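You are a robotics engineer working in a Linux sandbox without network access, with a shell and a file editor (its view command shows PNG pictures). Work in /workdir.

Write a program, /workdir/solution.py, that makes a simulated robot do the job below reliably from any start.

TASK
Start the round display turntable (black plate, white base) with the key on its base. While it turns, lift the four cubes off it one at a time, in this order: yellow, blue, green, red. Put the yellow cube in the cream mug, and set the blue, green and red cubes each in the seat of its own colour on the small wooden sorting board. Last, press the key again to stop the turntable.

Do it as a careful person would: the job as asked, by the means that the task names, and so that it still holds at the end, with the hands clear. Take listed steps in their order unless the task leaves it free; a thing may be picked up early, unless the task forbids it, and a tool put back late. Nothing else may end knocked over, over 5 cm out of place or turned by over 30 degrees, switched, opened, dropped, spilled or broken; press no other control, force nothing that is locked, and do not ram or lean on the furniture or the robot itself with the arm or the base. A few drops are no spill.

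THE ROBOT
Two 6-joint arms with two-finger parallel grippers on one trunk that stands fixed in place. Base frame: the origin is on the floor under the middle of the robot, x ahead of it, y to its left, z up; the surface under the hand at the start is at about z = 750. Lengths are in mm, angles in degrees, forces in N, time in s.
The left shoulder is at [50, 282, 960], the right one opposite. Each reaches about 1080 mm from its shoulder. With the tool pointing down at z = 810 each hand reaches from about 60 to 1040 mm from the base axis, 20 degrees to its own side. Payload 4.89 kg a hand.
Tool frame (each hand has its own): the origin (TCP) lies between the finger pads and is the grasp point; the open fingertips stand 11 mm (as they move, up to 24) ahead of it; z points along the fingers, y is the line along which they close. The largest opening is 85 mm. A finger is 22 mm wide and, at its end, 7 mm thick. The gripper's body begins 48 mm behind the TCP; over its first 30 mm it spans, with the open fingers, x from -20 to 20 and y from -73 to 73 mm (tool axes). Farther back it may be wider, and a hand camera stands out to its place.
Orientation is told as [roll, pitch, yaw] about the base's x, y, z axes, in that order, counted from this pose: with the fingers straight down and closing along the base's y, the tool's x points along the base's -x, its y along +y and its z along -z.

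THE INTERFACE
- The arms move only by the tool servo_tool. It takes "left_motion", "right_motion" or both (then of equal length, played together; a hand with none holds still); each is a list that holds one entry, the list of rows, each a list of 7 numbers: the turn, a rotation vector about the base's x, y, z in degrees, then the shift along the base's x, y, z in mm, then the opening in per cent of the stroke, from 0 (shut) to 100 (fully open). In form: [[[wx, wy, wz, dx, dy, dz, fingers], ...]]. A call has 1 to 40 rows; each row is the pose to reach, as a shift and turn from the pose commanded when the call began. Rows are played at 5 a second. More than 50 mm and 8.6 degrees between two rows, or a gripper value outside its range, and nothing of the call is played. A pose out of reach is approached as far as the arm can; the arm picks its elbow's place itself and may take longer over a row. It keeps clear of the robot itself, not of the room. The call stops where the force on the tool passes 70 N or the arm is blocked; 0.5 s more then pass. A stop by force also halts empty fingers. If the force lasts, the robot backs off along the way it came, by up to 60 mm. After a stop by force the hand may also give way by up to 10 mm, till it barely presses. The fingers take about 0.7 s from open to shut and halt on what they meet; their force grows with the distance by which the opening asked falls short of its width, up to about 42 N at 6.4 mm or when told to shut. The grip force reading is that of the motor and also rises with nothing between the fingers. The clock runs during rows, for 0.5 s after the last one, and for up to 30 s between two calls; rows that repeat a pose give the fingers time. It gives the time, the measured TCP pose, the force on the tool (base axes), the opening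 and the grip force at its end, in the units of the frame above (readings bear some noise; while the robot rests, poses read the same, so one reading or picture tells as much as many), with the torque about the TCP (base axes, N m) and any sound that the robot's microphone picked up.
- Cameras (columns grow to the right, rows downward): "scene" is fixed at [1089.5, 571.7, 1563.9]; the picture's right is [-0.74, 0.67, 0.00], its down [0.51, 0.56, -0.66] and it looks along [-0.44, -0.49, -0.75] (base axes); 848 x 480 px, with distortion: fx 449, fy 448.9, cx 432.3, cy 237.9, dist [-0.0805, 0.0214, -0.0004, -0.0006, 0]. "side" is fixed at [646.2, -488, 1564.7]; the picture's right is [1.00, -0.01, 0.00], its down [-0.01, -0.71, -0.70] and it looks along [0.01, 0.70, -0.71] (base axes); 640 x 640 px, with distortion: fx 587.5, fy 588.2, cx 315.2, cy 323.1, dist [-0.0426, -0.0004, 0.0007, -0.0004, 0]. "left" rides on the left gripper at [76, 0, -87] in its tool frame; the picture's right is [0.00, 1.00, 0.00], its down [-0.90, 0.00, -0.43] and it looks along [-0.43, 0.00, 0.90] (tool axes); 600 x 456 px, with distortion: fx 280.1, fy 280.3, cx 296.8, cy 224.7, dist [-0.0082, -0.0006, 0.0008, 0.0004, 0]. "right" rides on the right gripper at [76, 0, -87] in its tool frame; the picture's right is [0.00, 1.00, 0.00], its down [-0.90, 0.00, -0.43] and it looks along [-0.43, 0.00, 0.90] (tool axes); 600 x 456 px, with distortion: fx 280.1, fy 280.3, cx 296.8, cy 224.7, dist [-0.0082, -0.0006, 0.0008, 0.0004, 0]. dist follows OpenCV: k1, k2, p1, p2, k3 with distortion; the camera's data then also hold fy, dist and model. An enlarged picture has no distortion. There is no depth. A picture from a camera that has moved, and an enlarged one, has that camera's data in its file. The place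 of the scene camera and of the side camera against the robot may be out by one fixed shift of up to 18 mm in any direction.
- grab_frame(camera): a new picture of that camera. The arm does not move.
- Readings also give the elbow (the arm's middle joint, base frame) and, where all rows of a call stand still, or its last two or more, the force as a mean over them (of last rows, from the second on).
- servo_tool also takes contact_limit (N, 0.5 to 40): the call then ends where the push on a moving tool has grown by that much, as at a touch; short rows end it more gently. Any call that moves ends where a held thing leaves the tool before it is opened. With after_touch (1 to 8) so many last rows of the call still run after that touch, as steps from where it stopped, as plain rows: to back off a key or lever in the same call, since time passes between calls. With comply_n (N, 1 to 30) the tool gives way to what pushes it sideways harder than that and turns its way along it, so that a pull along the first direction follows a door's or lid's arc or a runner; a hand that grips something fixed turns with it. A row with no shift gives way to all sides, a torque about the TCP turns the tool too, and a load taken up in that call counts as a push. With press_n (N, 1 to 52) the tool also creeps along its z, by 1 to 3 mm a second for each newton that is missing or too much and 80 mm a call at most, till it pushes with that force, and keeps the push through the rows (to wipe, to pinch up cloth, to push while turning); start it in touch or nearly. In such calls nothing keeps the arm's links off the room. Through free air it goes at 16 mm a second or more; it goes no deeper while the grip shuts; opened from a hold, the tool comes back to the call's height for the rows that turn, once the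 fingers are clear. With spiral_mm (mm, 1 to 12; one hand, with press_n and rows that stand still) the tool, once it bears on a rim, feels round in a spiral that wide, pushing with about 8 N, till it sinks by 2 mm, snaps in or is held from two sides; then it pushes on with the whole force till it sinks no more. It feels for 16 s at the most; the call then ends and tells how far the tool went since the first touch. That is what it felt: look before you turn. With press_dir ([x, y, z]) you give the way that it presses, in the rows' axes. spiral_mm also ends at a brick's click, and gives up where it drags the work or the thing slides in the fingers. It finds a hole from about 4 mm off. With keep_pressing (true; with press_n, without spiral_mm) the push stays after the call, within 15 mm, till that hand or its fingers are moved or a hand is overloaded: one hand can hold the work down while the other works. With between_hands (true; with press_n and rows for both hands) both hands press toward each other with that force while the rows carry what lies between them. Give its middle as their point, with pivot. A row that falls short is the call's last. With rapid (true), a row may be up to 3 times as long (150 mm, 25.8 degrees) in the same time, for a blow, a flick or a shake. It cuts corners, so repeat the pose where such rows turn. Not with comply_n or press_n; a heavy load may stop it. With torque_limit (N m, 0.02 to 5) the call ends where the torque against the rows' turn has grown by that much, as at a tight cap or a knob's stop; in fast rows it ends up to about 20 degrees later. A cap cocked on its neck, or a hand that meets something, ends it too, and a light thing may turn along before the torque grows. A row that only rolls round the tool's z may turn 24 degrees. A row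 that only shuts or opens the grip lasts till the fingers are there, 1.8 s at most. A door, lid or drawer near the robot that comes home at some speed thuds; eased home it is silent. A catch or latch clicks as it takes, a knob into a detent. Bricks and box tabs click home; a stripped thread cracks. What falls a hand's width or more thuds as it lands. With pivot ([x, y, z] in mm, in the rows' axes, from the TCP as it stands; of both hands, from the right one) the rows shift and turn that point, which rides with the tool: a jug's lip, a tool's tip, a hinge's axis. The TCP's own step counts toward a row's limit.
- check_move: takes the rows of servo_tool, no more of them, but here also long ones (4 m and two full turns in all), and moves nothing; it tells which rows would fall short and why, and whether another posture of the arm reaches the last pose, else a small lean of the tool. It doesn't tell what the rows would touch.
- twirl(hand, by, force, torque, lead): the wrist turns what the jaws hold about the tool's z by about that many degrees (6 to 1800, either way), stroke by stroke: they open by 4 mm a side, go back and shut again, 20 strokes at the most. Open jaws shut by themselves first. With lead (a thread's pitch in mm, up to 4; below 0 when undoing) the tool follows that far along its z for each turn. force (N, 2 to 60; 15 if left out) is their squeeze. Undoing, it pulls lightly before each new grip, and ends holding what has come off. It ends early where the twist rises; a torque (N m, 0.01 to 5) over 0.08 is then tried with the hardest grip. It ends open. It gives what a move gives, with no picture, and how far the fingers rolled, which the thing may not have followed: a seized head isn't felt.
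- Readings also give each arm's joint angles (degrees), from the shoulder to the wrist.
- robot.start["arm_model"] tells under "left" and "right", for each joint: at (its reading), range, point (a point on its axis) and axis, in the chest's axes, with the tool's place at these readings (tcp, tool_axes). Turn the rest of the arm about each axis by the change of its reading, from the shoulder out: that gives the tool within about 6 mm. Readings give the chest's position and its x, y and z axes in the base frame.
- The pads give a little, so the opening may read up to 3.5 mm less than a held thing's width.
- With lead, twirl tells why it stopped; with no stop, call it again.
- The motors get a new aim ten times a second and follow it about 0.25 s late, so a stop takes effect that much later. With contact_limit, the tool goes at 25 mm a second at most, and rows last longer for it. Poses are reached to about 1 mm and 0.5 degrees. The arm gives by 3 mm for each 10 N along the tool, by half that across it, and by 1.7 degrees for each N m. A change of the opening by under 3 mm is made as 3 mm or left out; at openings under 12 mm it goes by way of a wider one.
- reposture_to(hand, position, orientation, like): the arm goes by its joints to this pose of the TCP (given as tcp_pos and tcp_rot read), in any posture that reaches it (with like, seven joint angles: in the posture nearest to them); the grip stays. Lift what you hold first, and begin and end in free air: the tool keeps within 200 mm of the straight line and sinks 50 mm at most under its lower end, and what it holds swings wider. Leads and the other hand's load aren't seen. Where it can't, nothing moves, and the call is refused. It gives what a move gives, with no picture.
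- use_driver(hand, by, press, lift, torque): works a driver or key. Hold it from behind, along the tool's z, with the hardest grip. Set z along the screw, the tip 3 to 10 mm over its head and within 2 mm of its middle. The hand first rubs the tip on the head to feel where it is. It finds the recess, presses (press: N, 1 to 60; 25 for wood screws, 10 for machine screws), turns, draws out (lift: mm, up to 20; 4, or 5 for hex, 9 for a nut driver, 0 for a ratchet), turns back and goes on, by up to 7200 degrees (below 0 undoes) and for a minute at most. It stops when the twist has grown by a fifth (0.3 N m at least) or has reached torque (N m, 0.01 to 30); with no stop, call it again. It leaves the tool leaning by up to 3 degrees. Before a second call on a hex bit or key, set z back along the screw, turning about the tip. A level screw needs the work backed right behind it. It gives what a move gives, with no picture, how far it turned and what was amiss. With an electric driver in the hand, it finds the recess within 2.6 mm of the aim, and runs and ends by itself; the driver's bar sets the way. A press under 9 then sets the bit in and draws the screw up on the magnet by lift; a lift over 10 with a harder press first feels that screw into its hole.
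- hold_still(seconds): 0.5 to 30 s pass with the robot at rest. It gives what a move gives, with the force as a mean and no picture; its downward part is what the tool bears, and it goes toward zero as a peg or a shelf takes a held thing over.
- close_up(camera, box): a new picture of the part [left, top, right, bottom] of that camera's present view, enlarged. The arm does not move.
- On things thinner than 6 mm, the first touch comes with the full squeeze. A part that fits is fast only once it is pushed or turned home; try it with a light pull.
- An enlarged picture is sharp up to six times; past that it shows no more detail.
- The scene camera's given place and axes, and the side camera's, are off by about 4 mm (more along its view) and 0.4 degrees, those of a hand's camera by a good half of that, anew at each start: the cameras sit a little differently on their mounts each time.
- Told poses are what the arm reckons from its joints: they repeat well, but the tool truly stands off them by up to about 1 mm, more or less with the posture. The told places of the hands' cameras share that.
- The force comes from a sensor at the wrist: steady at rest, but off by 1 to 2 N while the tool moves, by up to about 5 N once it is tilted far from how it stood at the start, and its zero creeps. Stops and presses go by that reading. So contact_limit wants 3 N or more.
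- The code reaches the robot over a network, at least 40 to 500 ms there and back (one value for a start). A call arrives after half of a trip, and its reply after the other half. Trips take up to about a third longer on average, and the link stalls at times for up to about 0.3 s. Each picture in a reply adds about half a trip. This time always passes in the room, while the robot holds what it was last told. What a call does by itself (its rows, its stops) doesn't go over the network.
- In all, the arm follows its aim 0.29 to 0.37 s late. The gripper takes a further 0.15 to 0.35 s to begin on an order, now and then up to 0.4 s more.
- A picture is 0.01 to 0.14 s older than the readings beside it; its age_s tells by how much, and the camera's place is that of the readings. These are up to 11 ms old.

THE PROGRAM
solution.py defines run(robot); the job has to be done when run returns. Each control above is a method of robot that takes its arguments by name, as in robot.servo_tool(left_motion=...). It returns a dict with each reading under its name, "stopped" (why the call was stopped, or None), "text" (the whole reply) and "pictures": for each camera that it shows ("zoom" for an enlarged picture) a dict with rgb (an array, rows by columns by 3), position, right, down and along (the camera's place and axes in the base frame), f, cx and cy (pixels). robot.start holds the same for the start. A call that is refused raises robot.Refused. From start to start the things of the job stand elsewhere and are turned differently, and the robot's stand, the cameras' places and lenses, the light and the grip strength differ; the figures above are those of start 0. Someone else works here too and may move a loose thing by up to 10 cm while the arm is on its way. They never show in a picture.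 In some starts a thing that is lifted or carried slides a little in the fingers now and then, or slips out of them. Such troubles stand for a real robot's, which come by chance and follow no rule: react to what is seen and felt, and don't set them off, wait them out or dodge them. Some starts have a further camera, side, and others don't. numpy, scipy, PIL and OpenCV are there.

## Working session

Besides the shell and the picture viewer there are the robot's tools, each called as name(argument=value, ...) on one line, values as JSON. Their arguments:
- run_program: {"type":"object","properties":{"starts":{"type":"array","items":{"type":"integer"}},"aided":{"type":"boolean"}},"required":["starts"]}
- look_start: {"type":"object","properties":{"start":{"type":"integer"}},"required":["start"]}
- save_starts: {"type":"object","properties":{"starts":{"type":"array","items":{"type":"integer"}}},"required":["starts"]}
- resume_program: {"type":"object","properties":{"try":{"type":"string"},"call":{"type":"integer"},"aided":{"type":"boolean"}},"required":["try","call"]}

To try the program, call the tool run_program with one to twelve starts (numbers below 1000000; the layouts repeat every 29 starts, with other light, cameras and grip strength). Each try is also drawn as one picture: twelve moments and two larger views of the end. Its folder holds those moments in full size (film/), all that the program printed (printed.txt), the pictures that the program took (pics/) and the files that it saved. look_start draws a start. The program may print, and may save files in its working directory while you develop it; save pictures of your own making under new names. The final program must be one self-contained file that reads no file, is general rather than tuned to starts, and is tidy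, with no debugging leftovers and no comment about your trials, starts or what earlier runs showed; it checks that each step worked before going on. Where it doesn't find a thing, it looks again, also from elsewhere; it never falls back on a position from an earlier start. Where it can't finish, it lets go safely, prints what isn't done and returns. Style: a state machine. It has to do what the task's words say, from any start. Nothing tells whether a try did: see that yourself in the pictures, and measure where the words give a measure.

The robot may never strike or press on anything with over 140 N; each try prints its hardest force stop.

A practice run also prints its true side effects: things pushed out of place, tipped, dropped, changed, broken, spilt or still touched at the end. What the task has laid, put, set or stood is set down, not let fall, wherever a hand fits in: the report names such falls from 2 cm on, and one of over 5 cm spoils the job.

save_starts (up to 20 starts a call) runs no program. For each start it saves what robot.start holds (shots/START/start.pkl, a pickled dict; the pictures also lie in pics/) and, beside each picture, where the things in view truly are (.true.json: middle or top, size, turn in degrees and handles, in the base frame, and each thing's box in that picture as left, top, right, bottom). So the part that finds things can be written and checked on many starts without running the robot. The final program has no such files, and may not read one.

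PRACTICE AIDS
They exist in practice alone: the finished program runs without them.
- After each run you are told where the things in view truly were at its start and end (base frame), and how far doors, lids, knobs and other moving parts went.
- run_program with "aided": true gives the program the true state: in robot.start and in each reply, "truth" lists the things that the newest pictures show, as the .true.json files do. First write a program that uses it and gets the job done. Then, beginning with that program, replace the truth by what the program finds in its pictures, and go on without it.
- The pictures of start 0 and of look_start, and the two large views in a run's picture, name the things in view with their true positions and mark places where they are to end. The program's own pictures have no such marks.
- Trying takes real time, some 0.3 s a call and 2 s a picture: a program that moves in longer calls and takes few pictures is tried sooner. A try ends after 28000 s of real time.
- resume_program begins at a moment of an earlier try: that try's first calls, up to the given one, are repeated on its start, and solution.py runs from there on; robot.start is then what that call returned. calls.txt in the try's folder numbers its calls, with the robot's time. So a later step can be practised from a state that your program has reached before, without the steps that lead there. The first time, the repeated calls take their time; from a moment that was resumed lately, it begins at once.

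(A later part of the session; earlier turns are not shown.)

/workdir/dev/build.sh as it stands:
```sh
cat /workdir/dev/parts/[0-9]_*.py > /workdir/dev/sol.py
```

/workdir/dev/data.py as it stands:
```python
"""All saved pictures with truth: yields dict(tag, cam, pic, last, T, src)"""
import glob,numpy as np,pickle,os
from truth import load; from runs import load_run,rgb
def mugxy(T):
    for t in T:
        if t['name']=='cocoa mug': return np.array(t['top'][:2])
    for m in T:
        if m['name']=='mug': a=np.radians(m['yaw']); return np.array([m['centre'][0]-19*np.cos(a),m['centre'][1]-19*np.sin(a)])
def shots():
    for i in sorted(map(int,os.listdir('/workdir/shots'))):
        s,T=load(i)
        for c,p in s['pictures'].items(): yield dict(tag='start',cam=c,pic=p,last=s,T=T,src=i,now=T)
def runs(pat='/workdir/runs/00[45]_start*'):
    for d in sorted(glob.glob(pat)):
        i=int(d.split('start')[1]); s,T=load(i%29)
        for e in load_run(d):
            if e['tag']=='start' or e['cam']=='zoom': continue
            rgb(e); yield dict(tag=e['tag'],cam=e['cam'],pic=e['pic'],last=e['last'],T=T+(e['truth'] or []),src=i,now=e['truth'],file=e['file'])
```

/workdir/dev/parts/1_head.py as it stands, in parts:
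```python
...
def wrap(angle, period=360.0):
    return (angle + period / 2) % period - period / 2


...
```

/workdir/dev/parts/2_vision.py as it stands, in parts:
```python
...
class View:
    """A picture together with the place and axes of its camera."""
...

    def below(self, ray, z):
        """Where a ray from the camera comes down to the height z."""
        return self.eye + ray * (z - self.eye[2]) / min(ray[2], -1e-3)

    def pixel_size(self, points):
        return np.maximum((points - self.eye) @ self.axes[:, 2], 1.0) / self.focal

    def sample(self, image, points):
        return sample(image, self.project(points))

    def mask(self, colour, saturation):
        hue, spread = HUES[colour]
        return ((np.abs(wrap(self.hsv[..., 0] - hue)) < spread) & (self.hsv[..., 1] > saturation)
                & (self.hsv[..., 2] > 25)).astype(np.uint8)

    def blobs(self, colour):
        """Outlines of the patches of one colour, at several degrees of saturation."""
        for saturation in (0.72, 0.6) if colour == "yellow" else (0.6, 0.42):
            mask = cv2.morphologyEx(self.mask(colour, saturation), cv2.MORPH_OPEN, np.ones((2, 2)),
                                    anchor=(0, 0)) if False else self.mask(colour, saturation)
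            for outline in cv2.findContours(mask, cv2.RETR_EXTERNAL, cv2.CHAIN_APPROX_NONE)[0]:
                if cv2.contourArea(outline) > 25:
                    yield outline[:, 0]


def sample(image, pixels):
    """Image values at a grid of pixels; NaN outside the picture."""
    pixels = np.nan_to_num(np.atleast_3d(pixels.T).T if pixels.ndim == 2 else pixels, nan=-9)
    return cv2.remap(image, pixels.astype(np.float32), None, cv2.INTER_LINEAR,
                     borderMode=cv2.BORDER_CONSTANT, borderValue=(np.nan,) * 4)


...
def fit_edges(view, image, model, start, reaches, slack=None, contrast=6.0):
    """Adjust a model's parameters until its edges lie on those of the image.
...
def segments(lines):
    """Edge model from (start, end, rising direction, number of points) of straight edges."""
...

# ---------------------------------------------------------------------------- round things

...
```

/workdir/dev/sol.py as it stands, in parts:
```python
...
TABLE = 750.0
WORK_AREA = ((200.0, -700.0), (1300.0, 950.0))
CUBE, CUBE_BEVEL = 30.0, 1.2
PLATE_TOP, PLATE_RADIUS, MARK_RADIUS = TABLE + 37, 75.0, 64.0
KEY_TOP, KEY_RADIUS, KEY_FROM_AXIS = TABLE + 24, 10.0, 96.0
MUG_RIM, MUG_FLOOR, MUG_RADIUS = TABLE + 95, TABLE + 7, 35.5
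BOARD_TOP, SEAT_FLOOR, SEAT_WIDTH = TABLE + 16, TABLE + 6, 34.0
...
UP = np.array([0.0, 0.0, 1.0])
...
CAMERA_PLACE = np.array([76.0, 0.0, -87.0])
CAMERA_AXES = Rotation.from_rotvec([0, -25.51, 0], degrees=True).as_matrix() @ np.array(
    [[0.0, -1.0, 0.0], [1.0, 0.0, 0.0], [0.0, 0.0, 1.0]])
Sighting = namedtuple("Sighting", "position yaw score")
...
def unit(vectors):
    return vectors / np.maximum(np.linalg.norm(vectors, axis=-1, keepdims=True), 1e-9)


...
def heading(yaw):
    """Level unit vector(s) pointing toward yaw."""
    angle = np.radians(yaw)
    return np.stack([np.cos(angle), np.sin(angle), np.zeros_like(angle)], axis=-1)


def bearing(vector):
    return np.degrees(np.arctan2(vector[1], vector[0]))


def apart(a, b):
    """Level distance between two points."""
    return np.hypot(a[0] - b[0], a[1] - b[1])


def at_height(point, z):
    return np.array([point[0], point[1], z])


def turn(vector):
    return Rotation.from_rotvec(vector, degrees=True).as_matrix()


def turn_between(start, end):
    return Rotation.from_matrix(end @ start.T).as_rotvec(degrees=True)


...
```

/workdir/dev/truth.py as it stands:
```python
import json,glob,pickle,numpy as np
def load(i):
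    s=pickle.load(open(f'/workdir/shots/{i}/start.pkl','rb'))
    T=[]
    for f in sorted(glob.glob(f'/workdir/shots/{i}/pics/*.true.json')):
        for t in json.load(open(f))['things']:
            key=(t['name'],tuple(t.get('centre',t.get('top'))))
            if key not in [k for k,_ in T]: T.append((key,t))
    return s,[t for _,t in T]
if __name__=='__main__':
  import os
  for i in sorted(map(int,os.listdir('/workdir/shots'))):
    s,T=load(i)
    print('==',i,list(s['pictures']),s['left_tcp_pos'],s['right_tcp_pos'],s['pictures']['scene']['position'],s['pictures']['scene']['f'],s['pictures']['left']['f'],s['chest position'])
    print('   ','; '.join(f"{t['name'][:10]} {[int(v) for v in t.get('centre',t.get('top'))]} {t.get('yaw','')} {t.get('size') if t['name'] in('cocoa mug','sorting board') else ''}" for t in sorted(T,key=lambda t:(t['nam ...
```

```bash
cd /workdir/dev/parts; python - <<'E'
s=open('2_vision.py').read()
s=s.replace('''            mask = cv2.morphologyEx(self.mask(colour, saturation), cv2.MORPH_OPEN, np.ones((2, 2)),
                                    anchor=(0, 0)) if False else self.mask(colour, saturation)
''','''            mask = cv2.medianBlur(self.mask(colour, saturation), 3)
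''')
s=s.replace('''    pixels = np.nan_to_num(np.atleast_3d(pixels.T).T if pixels.ndim == 2 else pixels, nan=-9)
    return cv2.remap(image, pixels.astype(np.float32), None, cv2.INTER_LINEAR,
                     borderMode=cv2.BORDER_CONSTANT, borderValue=(np.nan,) * 4)
''','''    return cv2.remap(image, np.nan_to_num(pixels, nan=-9).astype(np.float32), None, cv2.INTER_LINEAR,
                     borderMode=cv2.BORDER_CONSTANT, borderValue=(np.nan,) * 4)
''')
i=s.index('# ---------------------------------------------------------------------------- round things')
s=s[:i]+'''def best_first(sightings, least):
    return sorted((s for s in sightings if s.score >= least), key=lambda s: -s.score)


# ---------------------------------------------------------------------------- round things

def find_circles(view, z, radius, area, step):
    """Level circles of this radius at the height z that are darker than what borders them."""
    (near, right), (far, left) = area
    grid = np.stack(np.meshgrid(np.arange(near, far, step), np.arange(right, left, step), z), -1)[:, :, 0]
    flat = np.log(view.sample(view.grey, grid) + 10)
    slopes = [np.nan_to_num(cv2.Sobel(flat, cv2.CV_32F, *order) / 8) for order in ((1, 0), (0, 1))]
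    steepness = np.sqrt(slopes[0] ** 2 + slopes[1] ** 2 + 0.025 ** 2)
    span = np.arange(-int(radius / step) - 3, int(radius / step) + 4)
    offsets = np.meshgrid(span, span)
    distance = np.maximum(np.hypot(*offsets), 1)
    ring = np.exp(-((distance - radius / step) / 0.9) ** 2)
    votes = sum(cv2.filter2D(slope / steepness, -1, ring * offset / distance / ring.sum(),
                             borderType=cv2.BORDER_CONSTANT) for slope, offset in zip(slopes, offsets))
    outward = heading(np.arange(0.0, 360.0, 6.0))

    def circle(parameters):
        return at_height(parameters, z) + parameters[2] * outward, np.cross(UP, outward), outward

    for _ in range(4):
        _, vote, _, (column, row) = cv2.minMaxLoc(votes)
        if vote < 0.4:
            return
        cv2.circle(votes, (column, row), int(radius / step), 0, -1)
        start = grid[row, column]
        reach = max(1.5, 1.5 * step / view.pixel_size(start))
        fitted, agrees = fit_edges(view, view.grey, circle, [*start[:2], radius], (reach, 1.5),
                                   slack=[1e3, 1e3, 0.2])
        yield Sighting(at_height(fitted, z), 0.0, (vote + agrees.mean()) / 2)


def ring_colour(view, centre, radius):
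    """Median hue, saturation and brightness along a level circle."""
    rgb = view.sample(view.rgb, centre + radius * heading(np.arange(0.0, 360.0, 10.0))[None])[0]
    rgb = rgb[~np.isnan(rgb[:, 0])]
    middle = np.median(rgb, axis=0) if len(rgb) else np.zeros(3)
    return cv2.cvtColor(np.float32([[middle]]), cv2.COLOR_RGB2HSV)[0, 0]


def find_turntable(view):
    """The black plate, seen by its outline halfway down its edge."""
    def is_plate(sighting):
        _, saturation, inside = ring_colour(view, sighting.position, 0.75 * PLATE_RADIUS)
        return saturation < 0.3 and inside < 0.7 * ring_colour(view, sighting.position, PLATE_RADIUS + 7)[2]

    return best_first(filter(is_plate, find_circles(view, PLATE_TOP - 3, PLATE_RADIUS + 1, WORK_AREA, 3.0)), 0.6)


def find_key(view, plate):
    """The key, on its tab beside the plate; its yaw points away from the plate's axis."""
    area = (plate[:2] - 120, plate[:2] + 120)
    keys = [key._replace(position=at_height(key.position, KEY_TOP), yaw=bearing(key.position - plate))
            for key in find_circles(view, KEY_TOP - 1, KEY_RADIUS, area, 0.8)
            if abs(apart(key.position, plate) - KEY_FROM_AXIS) < 6]
    return best_first(keys, 0.6)


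def find_mug(view):
    """The middle of the mug's mouth: a cream rim round a darker cream inside."""
    def is_mug(sighting):
        hue, saturation, inside = ring_colour(view, sighting.position, 0.75 * MUG_RADIUS)
        rim = ring_colour(view, sighting.position, MUG_RADIUS + 2)[2]
        return 10 < hue < 110 and 0.05 < saturation < 0.62 and 1.12 * inside < rim < 4 * inside

    return best_first(filter(is_mug, find_circles(view, MUG_RIM, MUG_RADIUS, WORK_AREA, 1.5)), 0.62)


def shows_in_mug(view, mug, colour):
    """Whether that colour is seen low inside the mug, through its mouth."""
    rows, columns = np.nonzero(cv2.medianBlur(view.mask(colour, 0.62), 3))
    if not len(rows):
        return False
    rays = view.rays(np.column_stack([columns, rows]))
    inside = np.ones(len(rays), bool)
    for z in (MUG_RIM, MUG_FLOOR + CUBE + 10):
        inside &= np.linalg.norm((view.below(rays, z) - mug)[:, :2], axis=1) < MUG_RADIUS
    return inside.sum() * view.pixel_size(mug) ** 2 > 30


def mark_angle(view, plate):
    """Bearing of the plate's white mark from its axis, or None if it is hidden."""
    angles = np.arange(0.0, 360.0)
    radii = MARK_RADIUS + np.array([-3.0, 0.0, 3.0])
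    rings = view.sample(view.rgb.min(axis=2), at_height(plate, PLATE_TOP) + radii[:, None, None] * heading(angles))
    beside = np.maximum(np.roll(rings, 6, axis=1), np.roll(rings, -6, axis=1))
    ridge = np.nan_to_num(rings - 1.25 * beside).min(axis=0)
    peak = ridge.argmax()
    if ridge[peak] < 15:
        return None
    near = np.arange(peak - 4, peak + 5)
    return float(np.average(near, weights=np.maximum(ridge[near % 360], 0)))


# ---------------------------------------------------------------------------- cubes and seats

CORE = CUBE / 2 - CUBE_BEVEL
EDGE_AXES = np.repeat(np.eye(3), 4, axis=0)
EDGE_SIDES = np.array([np.roll([0, a, b], axis) for axis in range(3) for a in (-1, 1) for b in (-1, 1)])
RESTING_HEIGHTS = CUBE / 2 + np.r_[TABLE, SEAT_FLOOR, BOARD_TOP, PLATE_TOP + CUBE * np.arange(4)]


def cube_edges(eye, centre, axes):
    """Edge model of a cube with rounded edges, as seen from eye."""
    eye = (eye - centre) @ axes
    faces = (EDGE_SIDES * eye > CUBE / 2).sum(axis=1)[:, None]
    grazing = unit(np.cross(CORE * EDGE_SIDES - eye, EDGE_AXES))
    grazing *= np.where(np.sum(grazing * EDGE_SIDES, axis=1) < 0, -1, 1)[:, None]
    middles = CORE * EDGE_SIDES + CUBE_BEVEL * np.where(faces == 1, grazing, unit(EDGE_SIDES))
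    points = middles[:, None] + np.linspace(-11, 11, 8)[:, None] * EDGE_AXES[:, None]
    along, rising = (np.repeat(v, 8, axis=0) @ axes.T for v in (EDGE_AXES, grazing * (faces > 0)))
    return centre + points.reshape(-1, 3) @ axes.T, along, rising


def passes_cube_by(eye, rays, centre, axes):
    """How far each ray passes outside a cube; below zero where it meets it."""
    eye, rays = (eye - centre) @ axes, rays @ axes
    reach = CORE * (np.abs(rays).sum(axis=1, keepdims=True) - np.abs(rays))
    gaps = (np.abs(np.cross(eye, rays)) - reach) / np.sqrt(1.000001 - rays ** 2)
    return gaps.max(axis=1) - CUBE_BEVEL


def convex_rays(view, outline):
    """Rays spread evenly round the convex hull of an outline."""
    hull = cv2.convexHull(outline)[:, 0].astype(float)
    hull = np.vstack([hull, hull[:1]])
    run = np.r_[0, np.cumsum(np.linalg.norm(np.diff(hull, axis=0), axis=1))]
    stops = np.linspace(0, run[-1], 48, endpoint=False)
    return view.rays(np.column_stack([np.interp(stops, run, hull[:, i]) for i in (0, 1)]))


def find_cubes(view, colour):
    """Upright cubes of one colour: the centre and the yaw of each."""
    found = []
    for outline in view.blobs(colour):
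        rays = convex_rays(view, outline)
        ray = unit(rays.mean(axis=0))
        spread = np.linalg.norm(rays - ray, axis=1).mean()
        if not 13 < spread * np.linalg.norm(view.below(ray, PLATE_TOP + 40) - view.eye) < 40:
            continue

        def outline_misfit(p):
            return passes_cube_by(view.eye, rays, p[:3], turn(p[3] * UP))

        start = view.eye + ray * 19.5 / spread
        rough = min((least_squares(outline_misfit, [*start, yaw], loss="soft_l1", f_scale=0.5, max_nfev=15)
                     for yaw in (0, 30, 60)), key=lambda fit: fit.cost).x
        fitted, agrees = fit_edges(view, view.rgb, lambda p: cube_edges(view.eye, p[:3], turn(p[3] * UP)),
                                   rough, (3, 1.5), slack=[10, 10, 10, 10])
        centre, size = fitted[:3], view.pixel_size(fitted[:3])
        level = RESTING_HEIGHTS[np.abs(RESTING_HEIGHTS - centre[2]).argmin()]
        stray = np.abs(outline_misfit(fitted)).mean() / (1 + size)
        found.append((Sighting(view.below(centre - view.eye, level), fitted[3], np.nanmean(agrees)),centre,stray,size))
    return found


def find_held_cube(view, colour, centre, pitch):
    """The cube between the fingers, near where it was: centre and pitch in the tool frame.

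    The view's camera is placed in the tool frame. Returns None if no such cube is seen.
    """
    def model(p):
        return cube_edges(view.eye, p[:3], turn([0, p[3], 0]))

    found = []
    for slide, swing in itertools.product((0, 4, 8, 12), (0,)):
        start = np.r_[centre + slide * turn([0, pitch, 0])[:, 2], pitch + swing]
        fitted, agrees = fit_edges(view, view.rgb, model, start, (6, 3, 1.5), slack=[5, 1, 5, 3])
        found.append(Sighting(fitted[:3], fitted[3], np.nanmean(agrees)))
    return found


def seat_edges(eye, centre, yaw):
    """Edge model of a seat's coloured floor: it ends at the walls' feet, or behind their tops."""
    lines = []
    for outward in heading(yaw + np.arange(0.0, 360.0, 90.0)):
        middle = at_height(centre, 0) + outward * SEAT_WIDTH / 2
        middle[2] = SEAT_FLOOR if (eye - middle) @ outward < 0 else BOARD_TOP
        half = 11 * np.cross(UP, outward)
        lines.append((middle - half, middle + half, -outward, 10))
    return segments(lines)


def find_seats(view, colour):
    """Empty seats of one colour: the middle of the floor and the yaw of each."""
    tint = view.rgb @ np.float32({"blue": (-1, 0, 1), "green": (-1, 1, 0), "red": (1, -1, 0)}[colour])
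    found = []
    for outline in view.blobs(colour):
        patch = view.below(convex_rays(view, outline), (SEAT_FLOOR + BOARD_TOP) / 2)
        middle, sides, yaw = cv2.minAreaRect(np.float32(patch[:, :2]))
        if not 15 < min(sides) <= max(sides) < SEAT_WIDTH + 10:
            continue
        fitted, agrees = fit_edges(view, tint, lambda p: seat_edges(view.eye, p, p[2]),
                                   [*middle, yaw], (4, 1.5), slack=[10, 10, 10])
        hue, saturation, _ = ring_colour(view, at_height(fitted, BOARD_TOP), 26)
        found.append((Sighting(at_height(fitted, SEAT_FLOOR), fitted[2], agrees.mean()),hue,saturation))
    return found


# ---------------------------------------------------------------------------- the hand's camera

def pad_edges(gap):
    """Edge model of the two open finger pads, in the tool frame."""
    y = gap / 2
    lines = [((-10.64, y, -15), (-10.64, y, 4), (0, -1, 0), 14),
             ((-5, y, 11.21), (5, y, 11.21), (0, -1, 0), 10),
             ((11, y + 1.5, 7.94), (11, y + 5, 7.94), (0, 0, 1), 10),
             ((11, y + 6.55, 2), (11, y + 6.55, 5), (0, 1, 0), 4)]
    mirror = np.array([1, -1, 1])
    return segments(lines + [(mirror * a, mirror * b, mirror * rising, n) for a, b, rising, n in lines])


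def find_camera_mount(picture, gap):
    """Place and axes of a hand's camera in the tool frame, from how it sees the open fingers.

    Also returns the share of the fingers' edges that bear this out.
    """
    view = View(picture, CAMERA_PLACE, CAMERA_AXES)
    points, along, rising = pad_edges(gap)

    def model(p):
        twist = turn(p[3:])
        return (points - CAMERA_PLACE - p[:3]) @ twist + CAMERA_PLACE, along @ twist, rising @ twist

    fitted, agrees = fit_edges(view, view.grey, model, np.zeros(6), (14, 5, 2),
                               slack=[2.5] * 3 + [0.22] * 3, contrast=12.0)
    return CAMERA_PLACE + fitted[:3], turn(fitted[3:]) @ CAMERA_AXES, agrees.mean()


'''
s=s.replace('''    def below(self, ray, z):
        """Where a ray from the camera comes down to the height z."""
        return self.eye + ray * (z - self.eye[2]) / min(ray[2], -1e-3)
''','''    def below(self, rays, z):
        """Where rays from the camera come down to the height z."""
        return self.eye + rays * (z - self.eye[2]) / np.minimum(rays[..., 2:], -1e-3)
''')
open('2_vision.py','w').write(s)
E
cd ..; sh build.sh
cat >> data.py <<'E'
import sol
from scipy.spatial.transform import Rotation as Rot
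def tool(last,h): return np.array(last[h+'_tcp_pos']),Rot.from_euler('xyz',last[h+'_tcp_rot'],degrees=True).as_matrix()@sol.FINGERS_DOWN
def calibrated(pat='/workdir/runs/00[45]_start*',verbose=False):
    """run pictures with calibrated views"""
    import itertools
    for src,es in itertools.groupby(runs(pat),key=lambda e:e['file'].split('/')[3]):
        es=list(es); M={}
        for e in es:
            h=e['cam']
            if h in('left','right') and e['last'][h+'_finger_gap']>84:
                m=sol.find_camera_mount(e['pic'],e['last'][h+'_finger_gap'])
                if verbose: print(src,e['tag'],h,(m[0]-sol.CAMERA_PLACE).round(2),sol.turn_between(sol.CAMERA_AXES,m[1]).round(2),round(m[2],2))
                if h not in M or m[2]>M[h][2]: M[h]=m
        for e in es:
            h=e['cam']
            if h not in M: continue
            p,R=tool(e['last'],h); e['mount']=M[h]; e['tool']=p,R
            e['view']=sol.View(e['pic'],p+R@M[h][0],R@M[h][1]); yield e
E
cat > t_cal.py <<'E'
from data import *; from sol import *
import time
for e in calibrated(verbose=True):
    v=e['view']; T={t['name']:t for t in e['now']}
    if e['tag'] in('key','cube_red','overview') and 'turntable key' in T:
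        pl=find_turntable(v); c=[t for t in e['T'] if t['name']=='cube'][0]['centre']
        if not pl: print('   no plate',e['tag']); continue
        k=find_key(v,pl[0].position); k0=find_key(View(e['pic']),pl[0].position)
        print('   ',e['src'],e['tag'],'plate',(pl[0].position-c)[:2].round(1),round(pl[0].score,2),'key',[((x.position-T['turntable key']['centre'])[:2].round(1),round(x.score,2)) for x in k],'told cam',[((x.position-T['turntable key']['centre'])[:2].round(1)) for x in k0],'mark',mark_angle(v,pl[0].position))
E
python t_cal.py
```

```text
004_start0 overview left [ 2.73  0.04 -2.32] [-0.04 -0.03 -0.09] 1.0
004_start0 mug left [ 2.69 -0.28 -2.36] [-0.14  0.02 -0.2 ] 0.86
004_start0 key left [ 2.79 -0.05 -2.21] [-0.07 -0.09 -0.11] 1.0
004_start0 cube_yellow left [ 2.67 -0.16 -2.38] [-0.1  -0.04 -0.16] 1.0
004_start0 cube_blue left [ 3.07 -0.13 -2.6 ] [-0.1  -0.11 -0.14] 1.0
004_start0 cube_green left [ 2.56 -0.06 -2.27] [-0.08 -0.02 -0.12] 1.0
004_start0 cube_red left [ 2.72 -0.06 -2.27] [-0.07 -0.05 -0.13] 1.0
004_start0 key left [ 2.73  0.11 -2.25] [-0.03 -0.05 -0.06] 1.0
    0 overview plate [ 1.1 -0.1] 0.91 key [(array([ 0.6, -0.2]), np.float64(0.99))] told cam [array([ 4.1, -2.5])] mark 224.50084798442322
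    0 key plate [1.5 0.7] 0.86 key [(array([0.8, 0.3]), np.float64(0.99))] told cam [array([3.5, 1.4])] mark 224.72533503712006
    0 cube_red plate [ 1.2 -0.8] 0.97 key [(array([ 0.4, -0.3]), np.float64(0.96))] told cam [array([ 3.6, -2.7])] mark 263.249607690938
    0 key plate [1.7 1.1] 0.96 key [(array([0.8, 0.8]), np.float64(0.99))] told cam [array([3.2, 1.1])] mark 233.55275896818932
005_start1 overview left [ 0.45 -3.85  1.7 ] [-0.18  0.    0.2 ] 1.0
005_start1 mug left [ 0.46 -3.9   1.79] [-0.21 -0.02  0.21] 1.0
005_start1 key left [ 0.48 -4.01  1.74] [-0.22 -0.04  0.16] 1.0
005_start1 cube_yellow left [ 0.45 -3.73  1.73] [-0.15  0.    0.25] 1.0
005_start1 cube_blue left [ 0.6  -4.07  1.44] [-0.24 -0.04  0.14] 1.0
005_start1 cube_green left [ 0.6  -3.99  1.61] [-0.22 -0.06  0.17] 1.0
005_start1 cube_red left [ 0.38 -4.15  1.72] [-0.27  0.01  0.12] 1.0
005_start1 key left [ 0.83 -4.08  1.41] [-0.23 -0.11  0.13] 1.0
    1 overview plate [ 0.8 -0.6] 0.92 key [(array([ 0.4, -0.7]), np.float64(0.99))] told cam [array([0.6, 1.3])] mark 224.47048661561993
    1 key plate [1.  0.7] 0.82 key [(array([0.3, 0.4]), np.float64(0.99))] told cam [array([-2.8,  2.7])] mark 224.33264243916352
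    1 cube_red plate [ 0.6 -0.7] 0.97 key [(array([-0.2, -0.3]), np.float64(0.97))] told cam [array([1. , 1.2])] mark 265.1510789548616
    1 key plate [1.1 0.6] 0.93 key [(array([0.2, 0.4]), np.float64(0.99))] told cam [array([-2.6,  2.9])] mark 144.80815151156708
005_start14 overview left [ 1.1  -1.42  0.61] [-0.07  0.22  0.14] 1.0
005_start14 mug left [ 0.99 -1.58  0.43] [-0.12  0.31  0.11] 1.0
005_start14 key left [ 1.1  -1.3   0.61] [-0.05  0.2   0.2 ] 1.0
005_start14 cube_yellow left [ 0.85 -1.35  0.39] [-0.05  0.38  0.17] 1.0
005_start14 cube_blue left [ 1.13 -1.32  0.05] [-0.05  0.31  0.19] 1.0
005_start14 cube_green left [ 1.4  -1.3   0.29] [-0.04  0.16  0.2 ] 1.0
005_start14 cube_red left [ 1.52 -1.46  0.45] [-0.07  0.08  0.15] 1.0
005_start14 key left [ 1.19 -1.26  0.51] [-0.04  0.19  0.21] 1.0
    14 overview plate [ 1.3 -0.1] 0.92 key [(array([ 0.1, -0.4]), np.float64(0.99))] told cam [array([ 3., -2.])] mark 224.52706823082465
    14 key plate [1.5 0.6] 0.86 key [(array([-0.1,  0. ]), np.float64(0.99))] told cam [array([0.9, 1.4])] mark 224.68493587897433
    14 cube_red plate [ 1.6 -0.3] 0.99 key [(array([0.1, 0. ]), np.float64(0.99))] told cam [array([ 2.5, -1.8])] mark 245.86642357281843
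    14 key plate [1.6 0.4] 0.98 key [(array([-0.1, -0.1]), np.float64(0.99))] told cam [array([1. , 1.2])] mark 39.889506114700986
005_start18 overview left [0.56 1.36 1.2 ] [-0.26 -0.32  0.24] 1.0
005_start18 mug left [0.68 1.28 1.35] [-0.28 -0.42  0.22] 1.0
005_start18 key left [0.6  1.42 1.29] [-0.23 -0.38  0.26] 1.0
005_start18 cube_yellow left [0.42 1.54 1.2 ] [-0.22 -0.26  0.31] 1.0
005_start18 cube_blue left [-0.08  1.31  1.1 ] [-0.26 -0.07  0.22] 1.0
005_start18 cube_green left [0.52 1.38 1.27] [-0.24 -0.33  0.25] 1.0
005_start18 cube_red left [0.38 1.47 1.15] [-0.22 -0.23  0.28] 1.0
005_start18 key left [0.63 1.4  1.35] [-0.25 -0.41  0.26] 1.0
    18 overview plate [1.  0.3] 0.94 key [(array([0.4, 0.1]), np.float64(0.99))] told cam [array([ 1.2, -3.9])] mark 269.45177953767734
    18 key plate [0.5 1.2] 0.87 key [(array([-0.1,  0.4]), np.float64(0.99))] told cam [array([ 2.7, -1.2])] mark 269.60887790861835
    18 cube_red plate [ 1.5 -0.3] 0.97 key [(array([ 0.4, -0.4]), np.float64(0.96))] told cam [array([ 0.4, -3.7])] mark 280.94702622190835
    18 key plate [0.2 1.3] 0.95 key [(array([-0.3,  0.5]), np.float64(0.99))] told cam [array([ 2.9, -1.3])] mark 69.65965030342734
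005_start22 overview left [-0.36 -0.8   2.52] [ 0.23 -0.01 -0.01] 0.74
005_start22 mug left [-0.27 -1.14  2.55] [ 0.2  -0.16 -0.17] 1.0
005_start22 key left [-0.24 -1.37  2.57] [ 0.14 -0.18 -0.26] 1.0
005_start22 cube_yellow left [-0.45 -3.42  2.55] [-0.34 -0.12 -1.02] 0.83
005_start22 cube_blue right [0.57 0.57 1.39] [-0.06 -0.13 -0.29] 1.0
005_start22 cube_green right [0.41 0.41 1.31] [-0.11 -0.06 -0.34] 1.0
005_start22 cube_red right [0.83 0.54 1.28] [-0.05 -0.22 -0.31] 1.0
005_start22 key right [0.36 0.44 1.49] [-0.08 -0.06 -0.35] 1.0
   no plate overview
    22 key plate [ 2.  -0.2] 0.86 key [(array([ 0.2, -0.4]), np.float64(0.99))] told cam [array([-0.6, -0.3])] mark 224.48289302206462
    22 cube_red plate [ 1.6 -0.5] 0.98 key [(array([-0.3, -0.6]), np.float64(0.99))] told cam [array([ 0.7, -1.3])] mark 122.91131145362627
    22 key plate [ 1.3 -1. ] 0.97 key [(array([-0.4, -1. ]), np.float64(1.0))] told cam [array([ 1. , -1.8])] mark 56.06084903159454
005_start4 overview right [ 1.15 -2.07  0.84] [-0.18  0.05 -0.25] 1.0
005_start4 mug right [ 0.66 -8.3  -2.34] [-0.5   0.08 -3.33] 0.75
005_start4 key right [ 1.2  -2.33  0.84] [-0.26  0.02 -0.33] 1.0
005_start4 cube_yellow right [ 0.98 -2.06  0.92] [-0.18  0.11 -0.27] 1.0
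005_start4 cube_blue right [ 1.32 -1.63  0.61] [-0.06  0.02 -0.12] 1.0
005_start4 cube_green right [ 1.27 -1.81  0.73] [-0.1   0.   -0.19] 1.0
005_start4 cube_red right [ 1.09 -2.17  0.9 ] [-0.2   0.05 -0.3 ] 1.0
005_start4 key right [ 1.03 -2.52  0.98] [-0.33  0.07 -0.38] 1.0
    4 overview plate [ 0.5 -0.6] 0.89 key [(array([-0.7, -0.3]), np.float64(0.99))] told cam [array([1.5, 2. ])] mark 224.9731669424691
    4 key plate [ 1.1 -0.9] 0.86 key [(array([-0.4, -0.1]), np.float64(0.99))] told cam [array([0.3, 1.7])] mark 224.69444871098213
    4 cube_red plate [ 1.4 -0.8] 0.97 key [(array([-0.4, -0.2]), np.float64(0.99))] told cam [array([1.8, 1.4])] mark 121.82749578948221
    4 key plate [ 0.7 -0.9] 0.96 key [(array([-0.7, -0.2]), np.float64(0.99))] told cam [array([0.4, 2. ])] mark 56.33173941287427
005_start6 search left [-2.97 -6.01  1.65] [-0.53  0.   -3.8 ] 0.59
005_start6 overview right [ 1.86  0.85 -1.96] [ 0.04 -0.09  0.16] 1.0
005_start6 mug right [ 2.16  0.67 -1.7 ] [ 0.01 -0.3   0.08] 0.99
005_start6 key right [ 1.96  0.65 -1.85] [ 0.   -0.17  0.08] 1.0
005_start6 cube_yellow right [ 1.79  0.56 -1.75] [-0.04 -0.12  0.05] 1.0
005_start6 cube_blue right [ 1.8   0.58 -1.79] [-0.03 -0.12  0.06] 1.0
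005_start6 cube_green right [ 2.03  0.59 -2.07] [-0.03 -0.15  0.07] 1.0
005_start6 cube_red right [ 2.21  0.54 -2.1 ] [-0.03 -0.22  0.03] 1.0
005_start6 key right [ 2.11  0.67 -1.89] [ 0.01 -0.23  0.08] 1.0
    6 overview plate [ 0.7 -0.1] 0.93 key [(array([ 0.3, -0.7]), np.float64(0.95))] told cam [array([ 1.8, -1.3])] mark 224.70725767319303
    6 key plate [0.8 0. ] 0.83 key [(array([ 0.2, -0.2]), np.float64(0.98))] told cam [array([ 0.7, -0. ])] mark 224.35491719747952
    6 cube_red plate [ 0.9 -0.3] 0.96 key [(array([ 0.2, -0.5]), np.float64(0.96))] told cam [array([ 1.6, -1.7])] mark 105.74482793537673
    6 key plate [0.8 0.1] 0.92 key [(array([ 0.1, -0. ]), np.float64(0.94))] told cam [array([0.4, 0.1])] mark 29.713732580668694
```

```bash
cd /workdir/dev; sed -i 's/find_circles(view, PLATE_TOP - 3, PLATE_RADIUS + 1, WORK_AREA, 3.0)/find_circles(view, PLATE_TOP, PLATE_RADIUS, WORK_AREA, 3.0)/; s/"""The black plate, seen by its outline halfway down its edge."""/"""The middle of the black plate."""/' parts/2_vision.py; sh build.sh
cat > t_cube.py <<'E'
from data import *; from sol import *
import time
np.set_printoptions(suppress=True,precision=1)
for e in calibrated():
    v=e['view']; tag=e['tag']; cubes=[t for t in e['now'] if t['name']=='cube']
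    if tag.startswith(('cube_','seated_')):
        col=tag.split('_')[1]; t0=time.time(); F=find_cubes(v,col); dt=time.time()-t0
        out=[]
        for s,c,stray,size in F:
            t=min(cubes,key=lambda t:np.linalg.norm(t['centre']-s.position))
            if np.linalg.norm(t['centre']-s.position)<15: out.append(f"OK d{s.position-t['centre']} dz{c[2]-t['centre'][2]:.1f} yaw{wrap(s.yaw-t['yaw'],90):.1f} sc{s.score:.2f} st{stray:.2f}")
            else: out.append(f"xx z{c[2]:.0f} sc{s.score:.2f} st{stray:.2f}")
        print(e['src'],tag,f'{dt:.2f}s',' | '.join(out))
E
python t_cube.py
```

```text
0 cube_yellow 0.14s OK d[-0.   0.3  0. ] dz-0.4 yaw-1.3 sc0.94 st0.77 | OK d[-0.   0.3  0. ] dz-0.4 yaw-1.3 sc0.94 st0.41
0 cube_blue 0.15s OK d[0.3 1.2 0. ] dz-4.9 yaw-0.6 sc0.67 st0.40 | OK d[0.3 0.4 0. ] dz2.3 yaw-0.6 sc0.94 st0.23
0 seated_blue 0.03s 
0 cube_green 0.15s OK d[0.1 0.2 0. ] dz0.0 yaw-0.9 sc0.76 st0.58 | OK d[0.1 0.2 0. ] dz0.0 yaw-0.9 sc0.74 st0.33
0 seated_green 0.03s 
0 cube_red 0.14s OK d[0.3 0.3 0. ] dz-0.2 yaw-1.8 sc0.83 st0.12 | OK d[0.3 0.3 0. ] dz-0.2 yaw-1.8 sc0.83 st0.34
0 seated_red 0.03s 
1 cube_yellow 0.14s OK d[-1.1 -0.5  0. ] dz-6.3 yaw-0.6 sc0.60 st0.74 | OK d[-0.7  0.2  0. ] dz-0.7 yaw-0.7 sc0.85 st0.54
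1 cube_blue 0.21s OK d[0.6 0.1 0. ] dz0.2 yaw-1.1 sc0.92 st0.43 | xx z947 sc0.32 st0.85 | OK d[0.6 0.1 0. ] dz0.2 yaw-1.1 sc0.92 st0.17
1 seated_blue 0.01s 
1 cube_green 0.14s OK d[-0.5  0.1  0. ] dz0.5 yaw0.2 sc0.89 st0.59 | OK d[-0.4  0.1  0. ] dz0.5 yaw0.2 sc0.89 st0.30
1 seated_green 0.01s 
1 cube_red 0.13s OK d[-0.3 -0.1  0. ] dz0.1 yaw-1.5 sc0.82 st0.26 | OK d[-0.3 -0.1  0. ] dz0.1 yaw-1.4 sc0.82 st0.21
1 seated_red 0.01s 
14 cube_yellow 0.14s OK d[-0.5  0.6  0. ] dz-0.6 yaw-0.1 sc0.90 st1.09 | OK d[-0.5  0.6  0. ] dz-0.6 yaw-0.1 sc0.90 st0.62
14 cube_blue 0.13s OK d[0.9 0.4 0. ] dz-0.5 yaw0.4 sc0.88 st0.52 | OK d[0.9 0.4 0. ] dz-0.5 yaw0.4 sc0.88 st0.18
14 seated_blue 0.01s 
14 cube_green 0.14s OK d[-0.4 -0.4  0. ] dz1.5 yaw-0.4 sc0.88 st0.69 | OK d[-0.5 -0.4  0. ] dz1.5 yaw-0.4 sc0.89 st0.27
14 seated_green 0.01s 
14 cube_red 0.15s OK d[ 0.8 -0.4  0. ] dz1.5 yaw-1.3 sc0.79 st0.33 | OK d[ 0.8 -0.4  0. ] dz1.5 yaw-1.1 sc0.78 st0.30
14 seated_red 0.01s 
18 cube_yellow 0.13s OK d[ 0.1 -0.2  0. ] dz-0.2 yaw-2.9 sc0.94 st0.95 | OK d[ 0.1 -0.2  0. ] dz-0.2 yaw-2.9 sc0.94 st0.52
18 cube_blue 0.12s OK d[ 0.1 -0.3  0. ] dz-0.1 yaw-2.6 sc0.96 st0.40 | OK d[ 0.1 -0.3  0. ] dz-0.1 yaw-2.6 sc0.96 st0.16
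18 seated_blue 0.01s 
18 cube_green 0.12s OK d[ 0.1 -0.1  0. ] dz0.4 yaw-2.2 sc0.92 st0.51 | OK d[ 0.1 -0.1  0. ] dz0.4 yaw-2.2 sc0.92 st0.20
18 seated_green 0.01s 
18 cube_red 0.14s OK d[ 0.  -0.2  0. ] dz1.0 yaw-3.2 sc0.82 st0.24 | OK d[ 0.  -0.2  0. ] dz1.0 yaw-3.2 sc0.82 st0.25
18 seated_red 0.01s 
22 cube_yellow 0.21s xx z922 sc0.62 st1.13 | OK d[ 1.  -0.7  0. ] dz-0.5 yaw-1.8 sc0.79 st0.97 | OK d[ 0.9 -0.6  0. ] dz-0.1 yaw-1.8 sc0.93 st0.41
22 cube_blue 0.16s OK d[ 0.9 -0.6  0. ] dz-0.0 yaw-1.1 sc0.86 st0.55 | OK d[ 0.7 -0.6  0. ] dz0.5 yaw-1.4 sc0.88 st0.30
22 seated_blue 0.01s 
22 cube_green 0.22s xx z1001 scnan st0.00 | OK d[ 1.1 -0.5  0. ] dz1.5 yaw-0.8 sc0.83 st0.43 | xx z1002 scnan st0.00 | xx z973 scnan st0.00 | OK d[ 1.1 -0.5  0. ] dz1.5 yaw-0.8 sc0.83 st0.35
22 seated_green 0.09s xx z931 sc0.00 st0.18 | xx z941 sc0.00 st0.21
22 cube_red 0.19s xx z943 scnan st0.00 | OK d[-0.2 -0.7  0. ] dz1.0 yaw-1.3 sc0.85 st0.11 | xx z943 scnan st0.02 | OK d[-0.2 -0.7  0. ] dz1.0 yaw-1.3 sc0.85 st0.33
22 seated_red 0.01s 
4 cube_yellow 0.13s OK d[ 0.1 -1.2  0. ] dz0.3 yaw-1.0 sc0.82 st0.66 | OK d[ 0.1 -1.2  0. ] dz0.3 yaw-1.0 sc0.81 st0.31
4 cube_blue 0.15s OK d[-0.3 -1.3  0. ] dz0.1 yaw0.2 sc0.83 st0.52 | OK d[-0.3 -1.3  0. ] dz0.1 yaw0.2 sc0.82 st0.26
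4 seated_blue 0.01s 
4 cube_green 0.15s OK d[-0.7 -1.4  0. ] dz1.0 yaw-0.5 sc0.93 st0.55 | xx z973 scnan st0.01 | OK d[-0.7 -1.4  0. ] dz1.0 yaw-0.5 sc0.93 st0.34
4 seated_green 0.01s 
4 cube_red 0.12s OK d[-0.3 -0.3  0. ] dz0.5 yaw-0.9 sc0.76 st0.16 | OK d[-0.3 -0.3  0. ] dz0.5 yaw-0.9 sc0.78 st0.41
4 seated_red 0.01s 
6 cube_yellow 0.12s OK d[-0.6 -0.3  0. ] dz-0.1 yaw-0.7 sc1.00 st0.66 | OK d[-0.6 -0.2  0. ] dz-0.1 yaw-0.7 sc1.00 st0.34
6 cube_blue 0.13s OK d[-0.3 -0.2  0. ] dz-0.1 yaw-1.1 sc0.86 st0.56 | OK d[-0.3 -0.2  0. ] dz-0.1 yaw-1.0 sc0.85 st0.26
6 seated_blue 0.01s 
6 cube_green 0.13s OK d[-0.4 -0.2  0. ] dz0.2 yaw-1.3 sc0.90 st0.52 | OK d[-0.4 -0.2  0. ] dz0.2 yaw-1.3 sc0.92 st0.27
6 seated_green 0.01s 
6 cube_red 0.13s OK d[-0.3 -0.4  0. ] dz0.8 yaw-0.3 sc0.93 st0.20 | OK d[-0.3 -0.4  0. ] dz0.8 yaw-0.3 sc0.93 st0.21
6 seated_red 0.01s /workdir/dev/sol.py:370: RuntimeWarning: Mean of empty slice
  found.append((Sighting(view.below(centre - view.eye, level), fitted[3], np.nanmean(agrees)),centre,stray,size))
```

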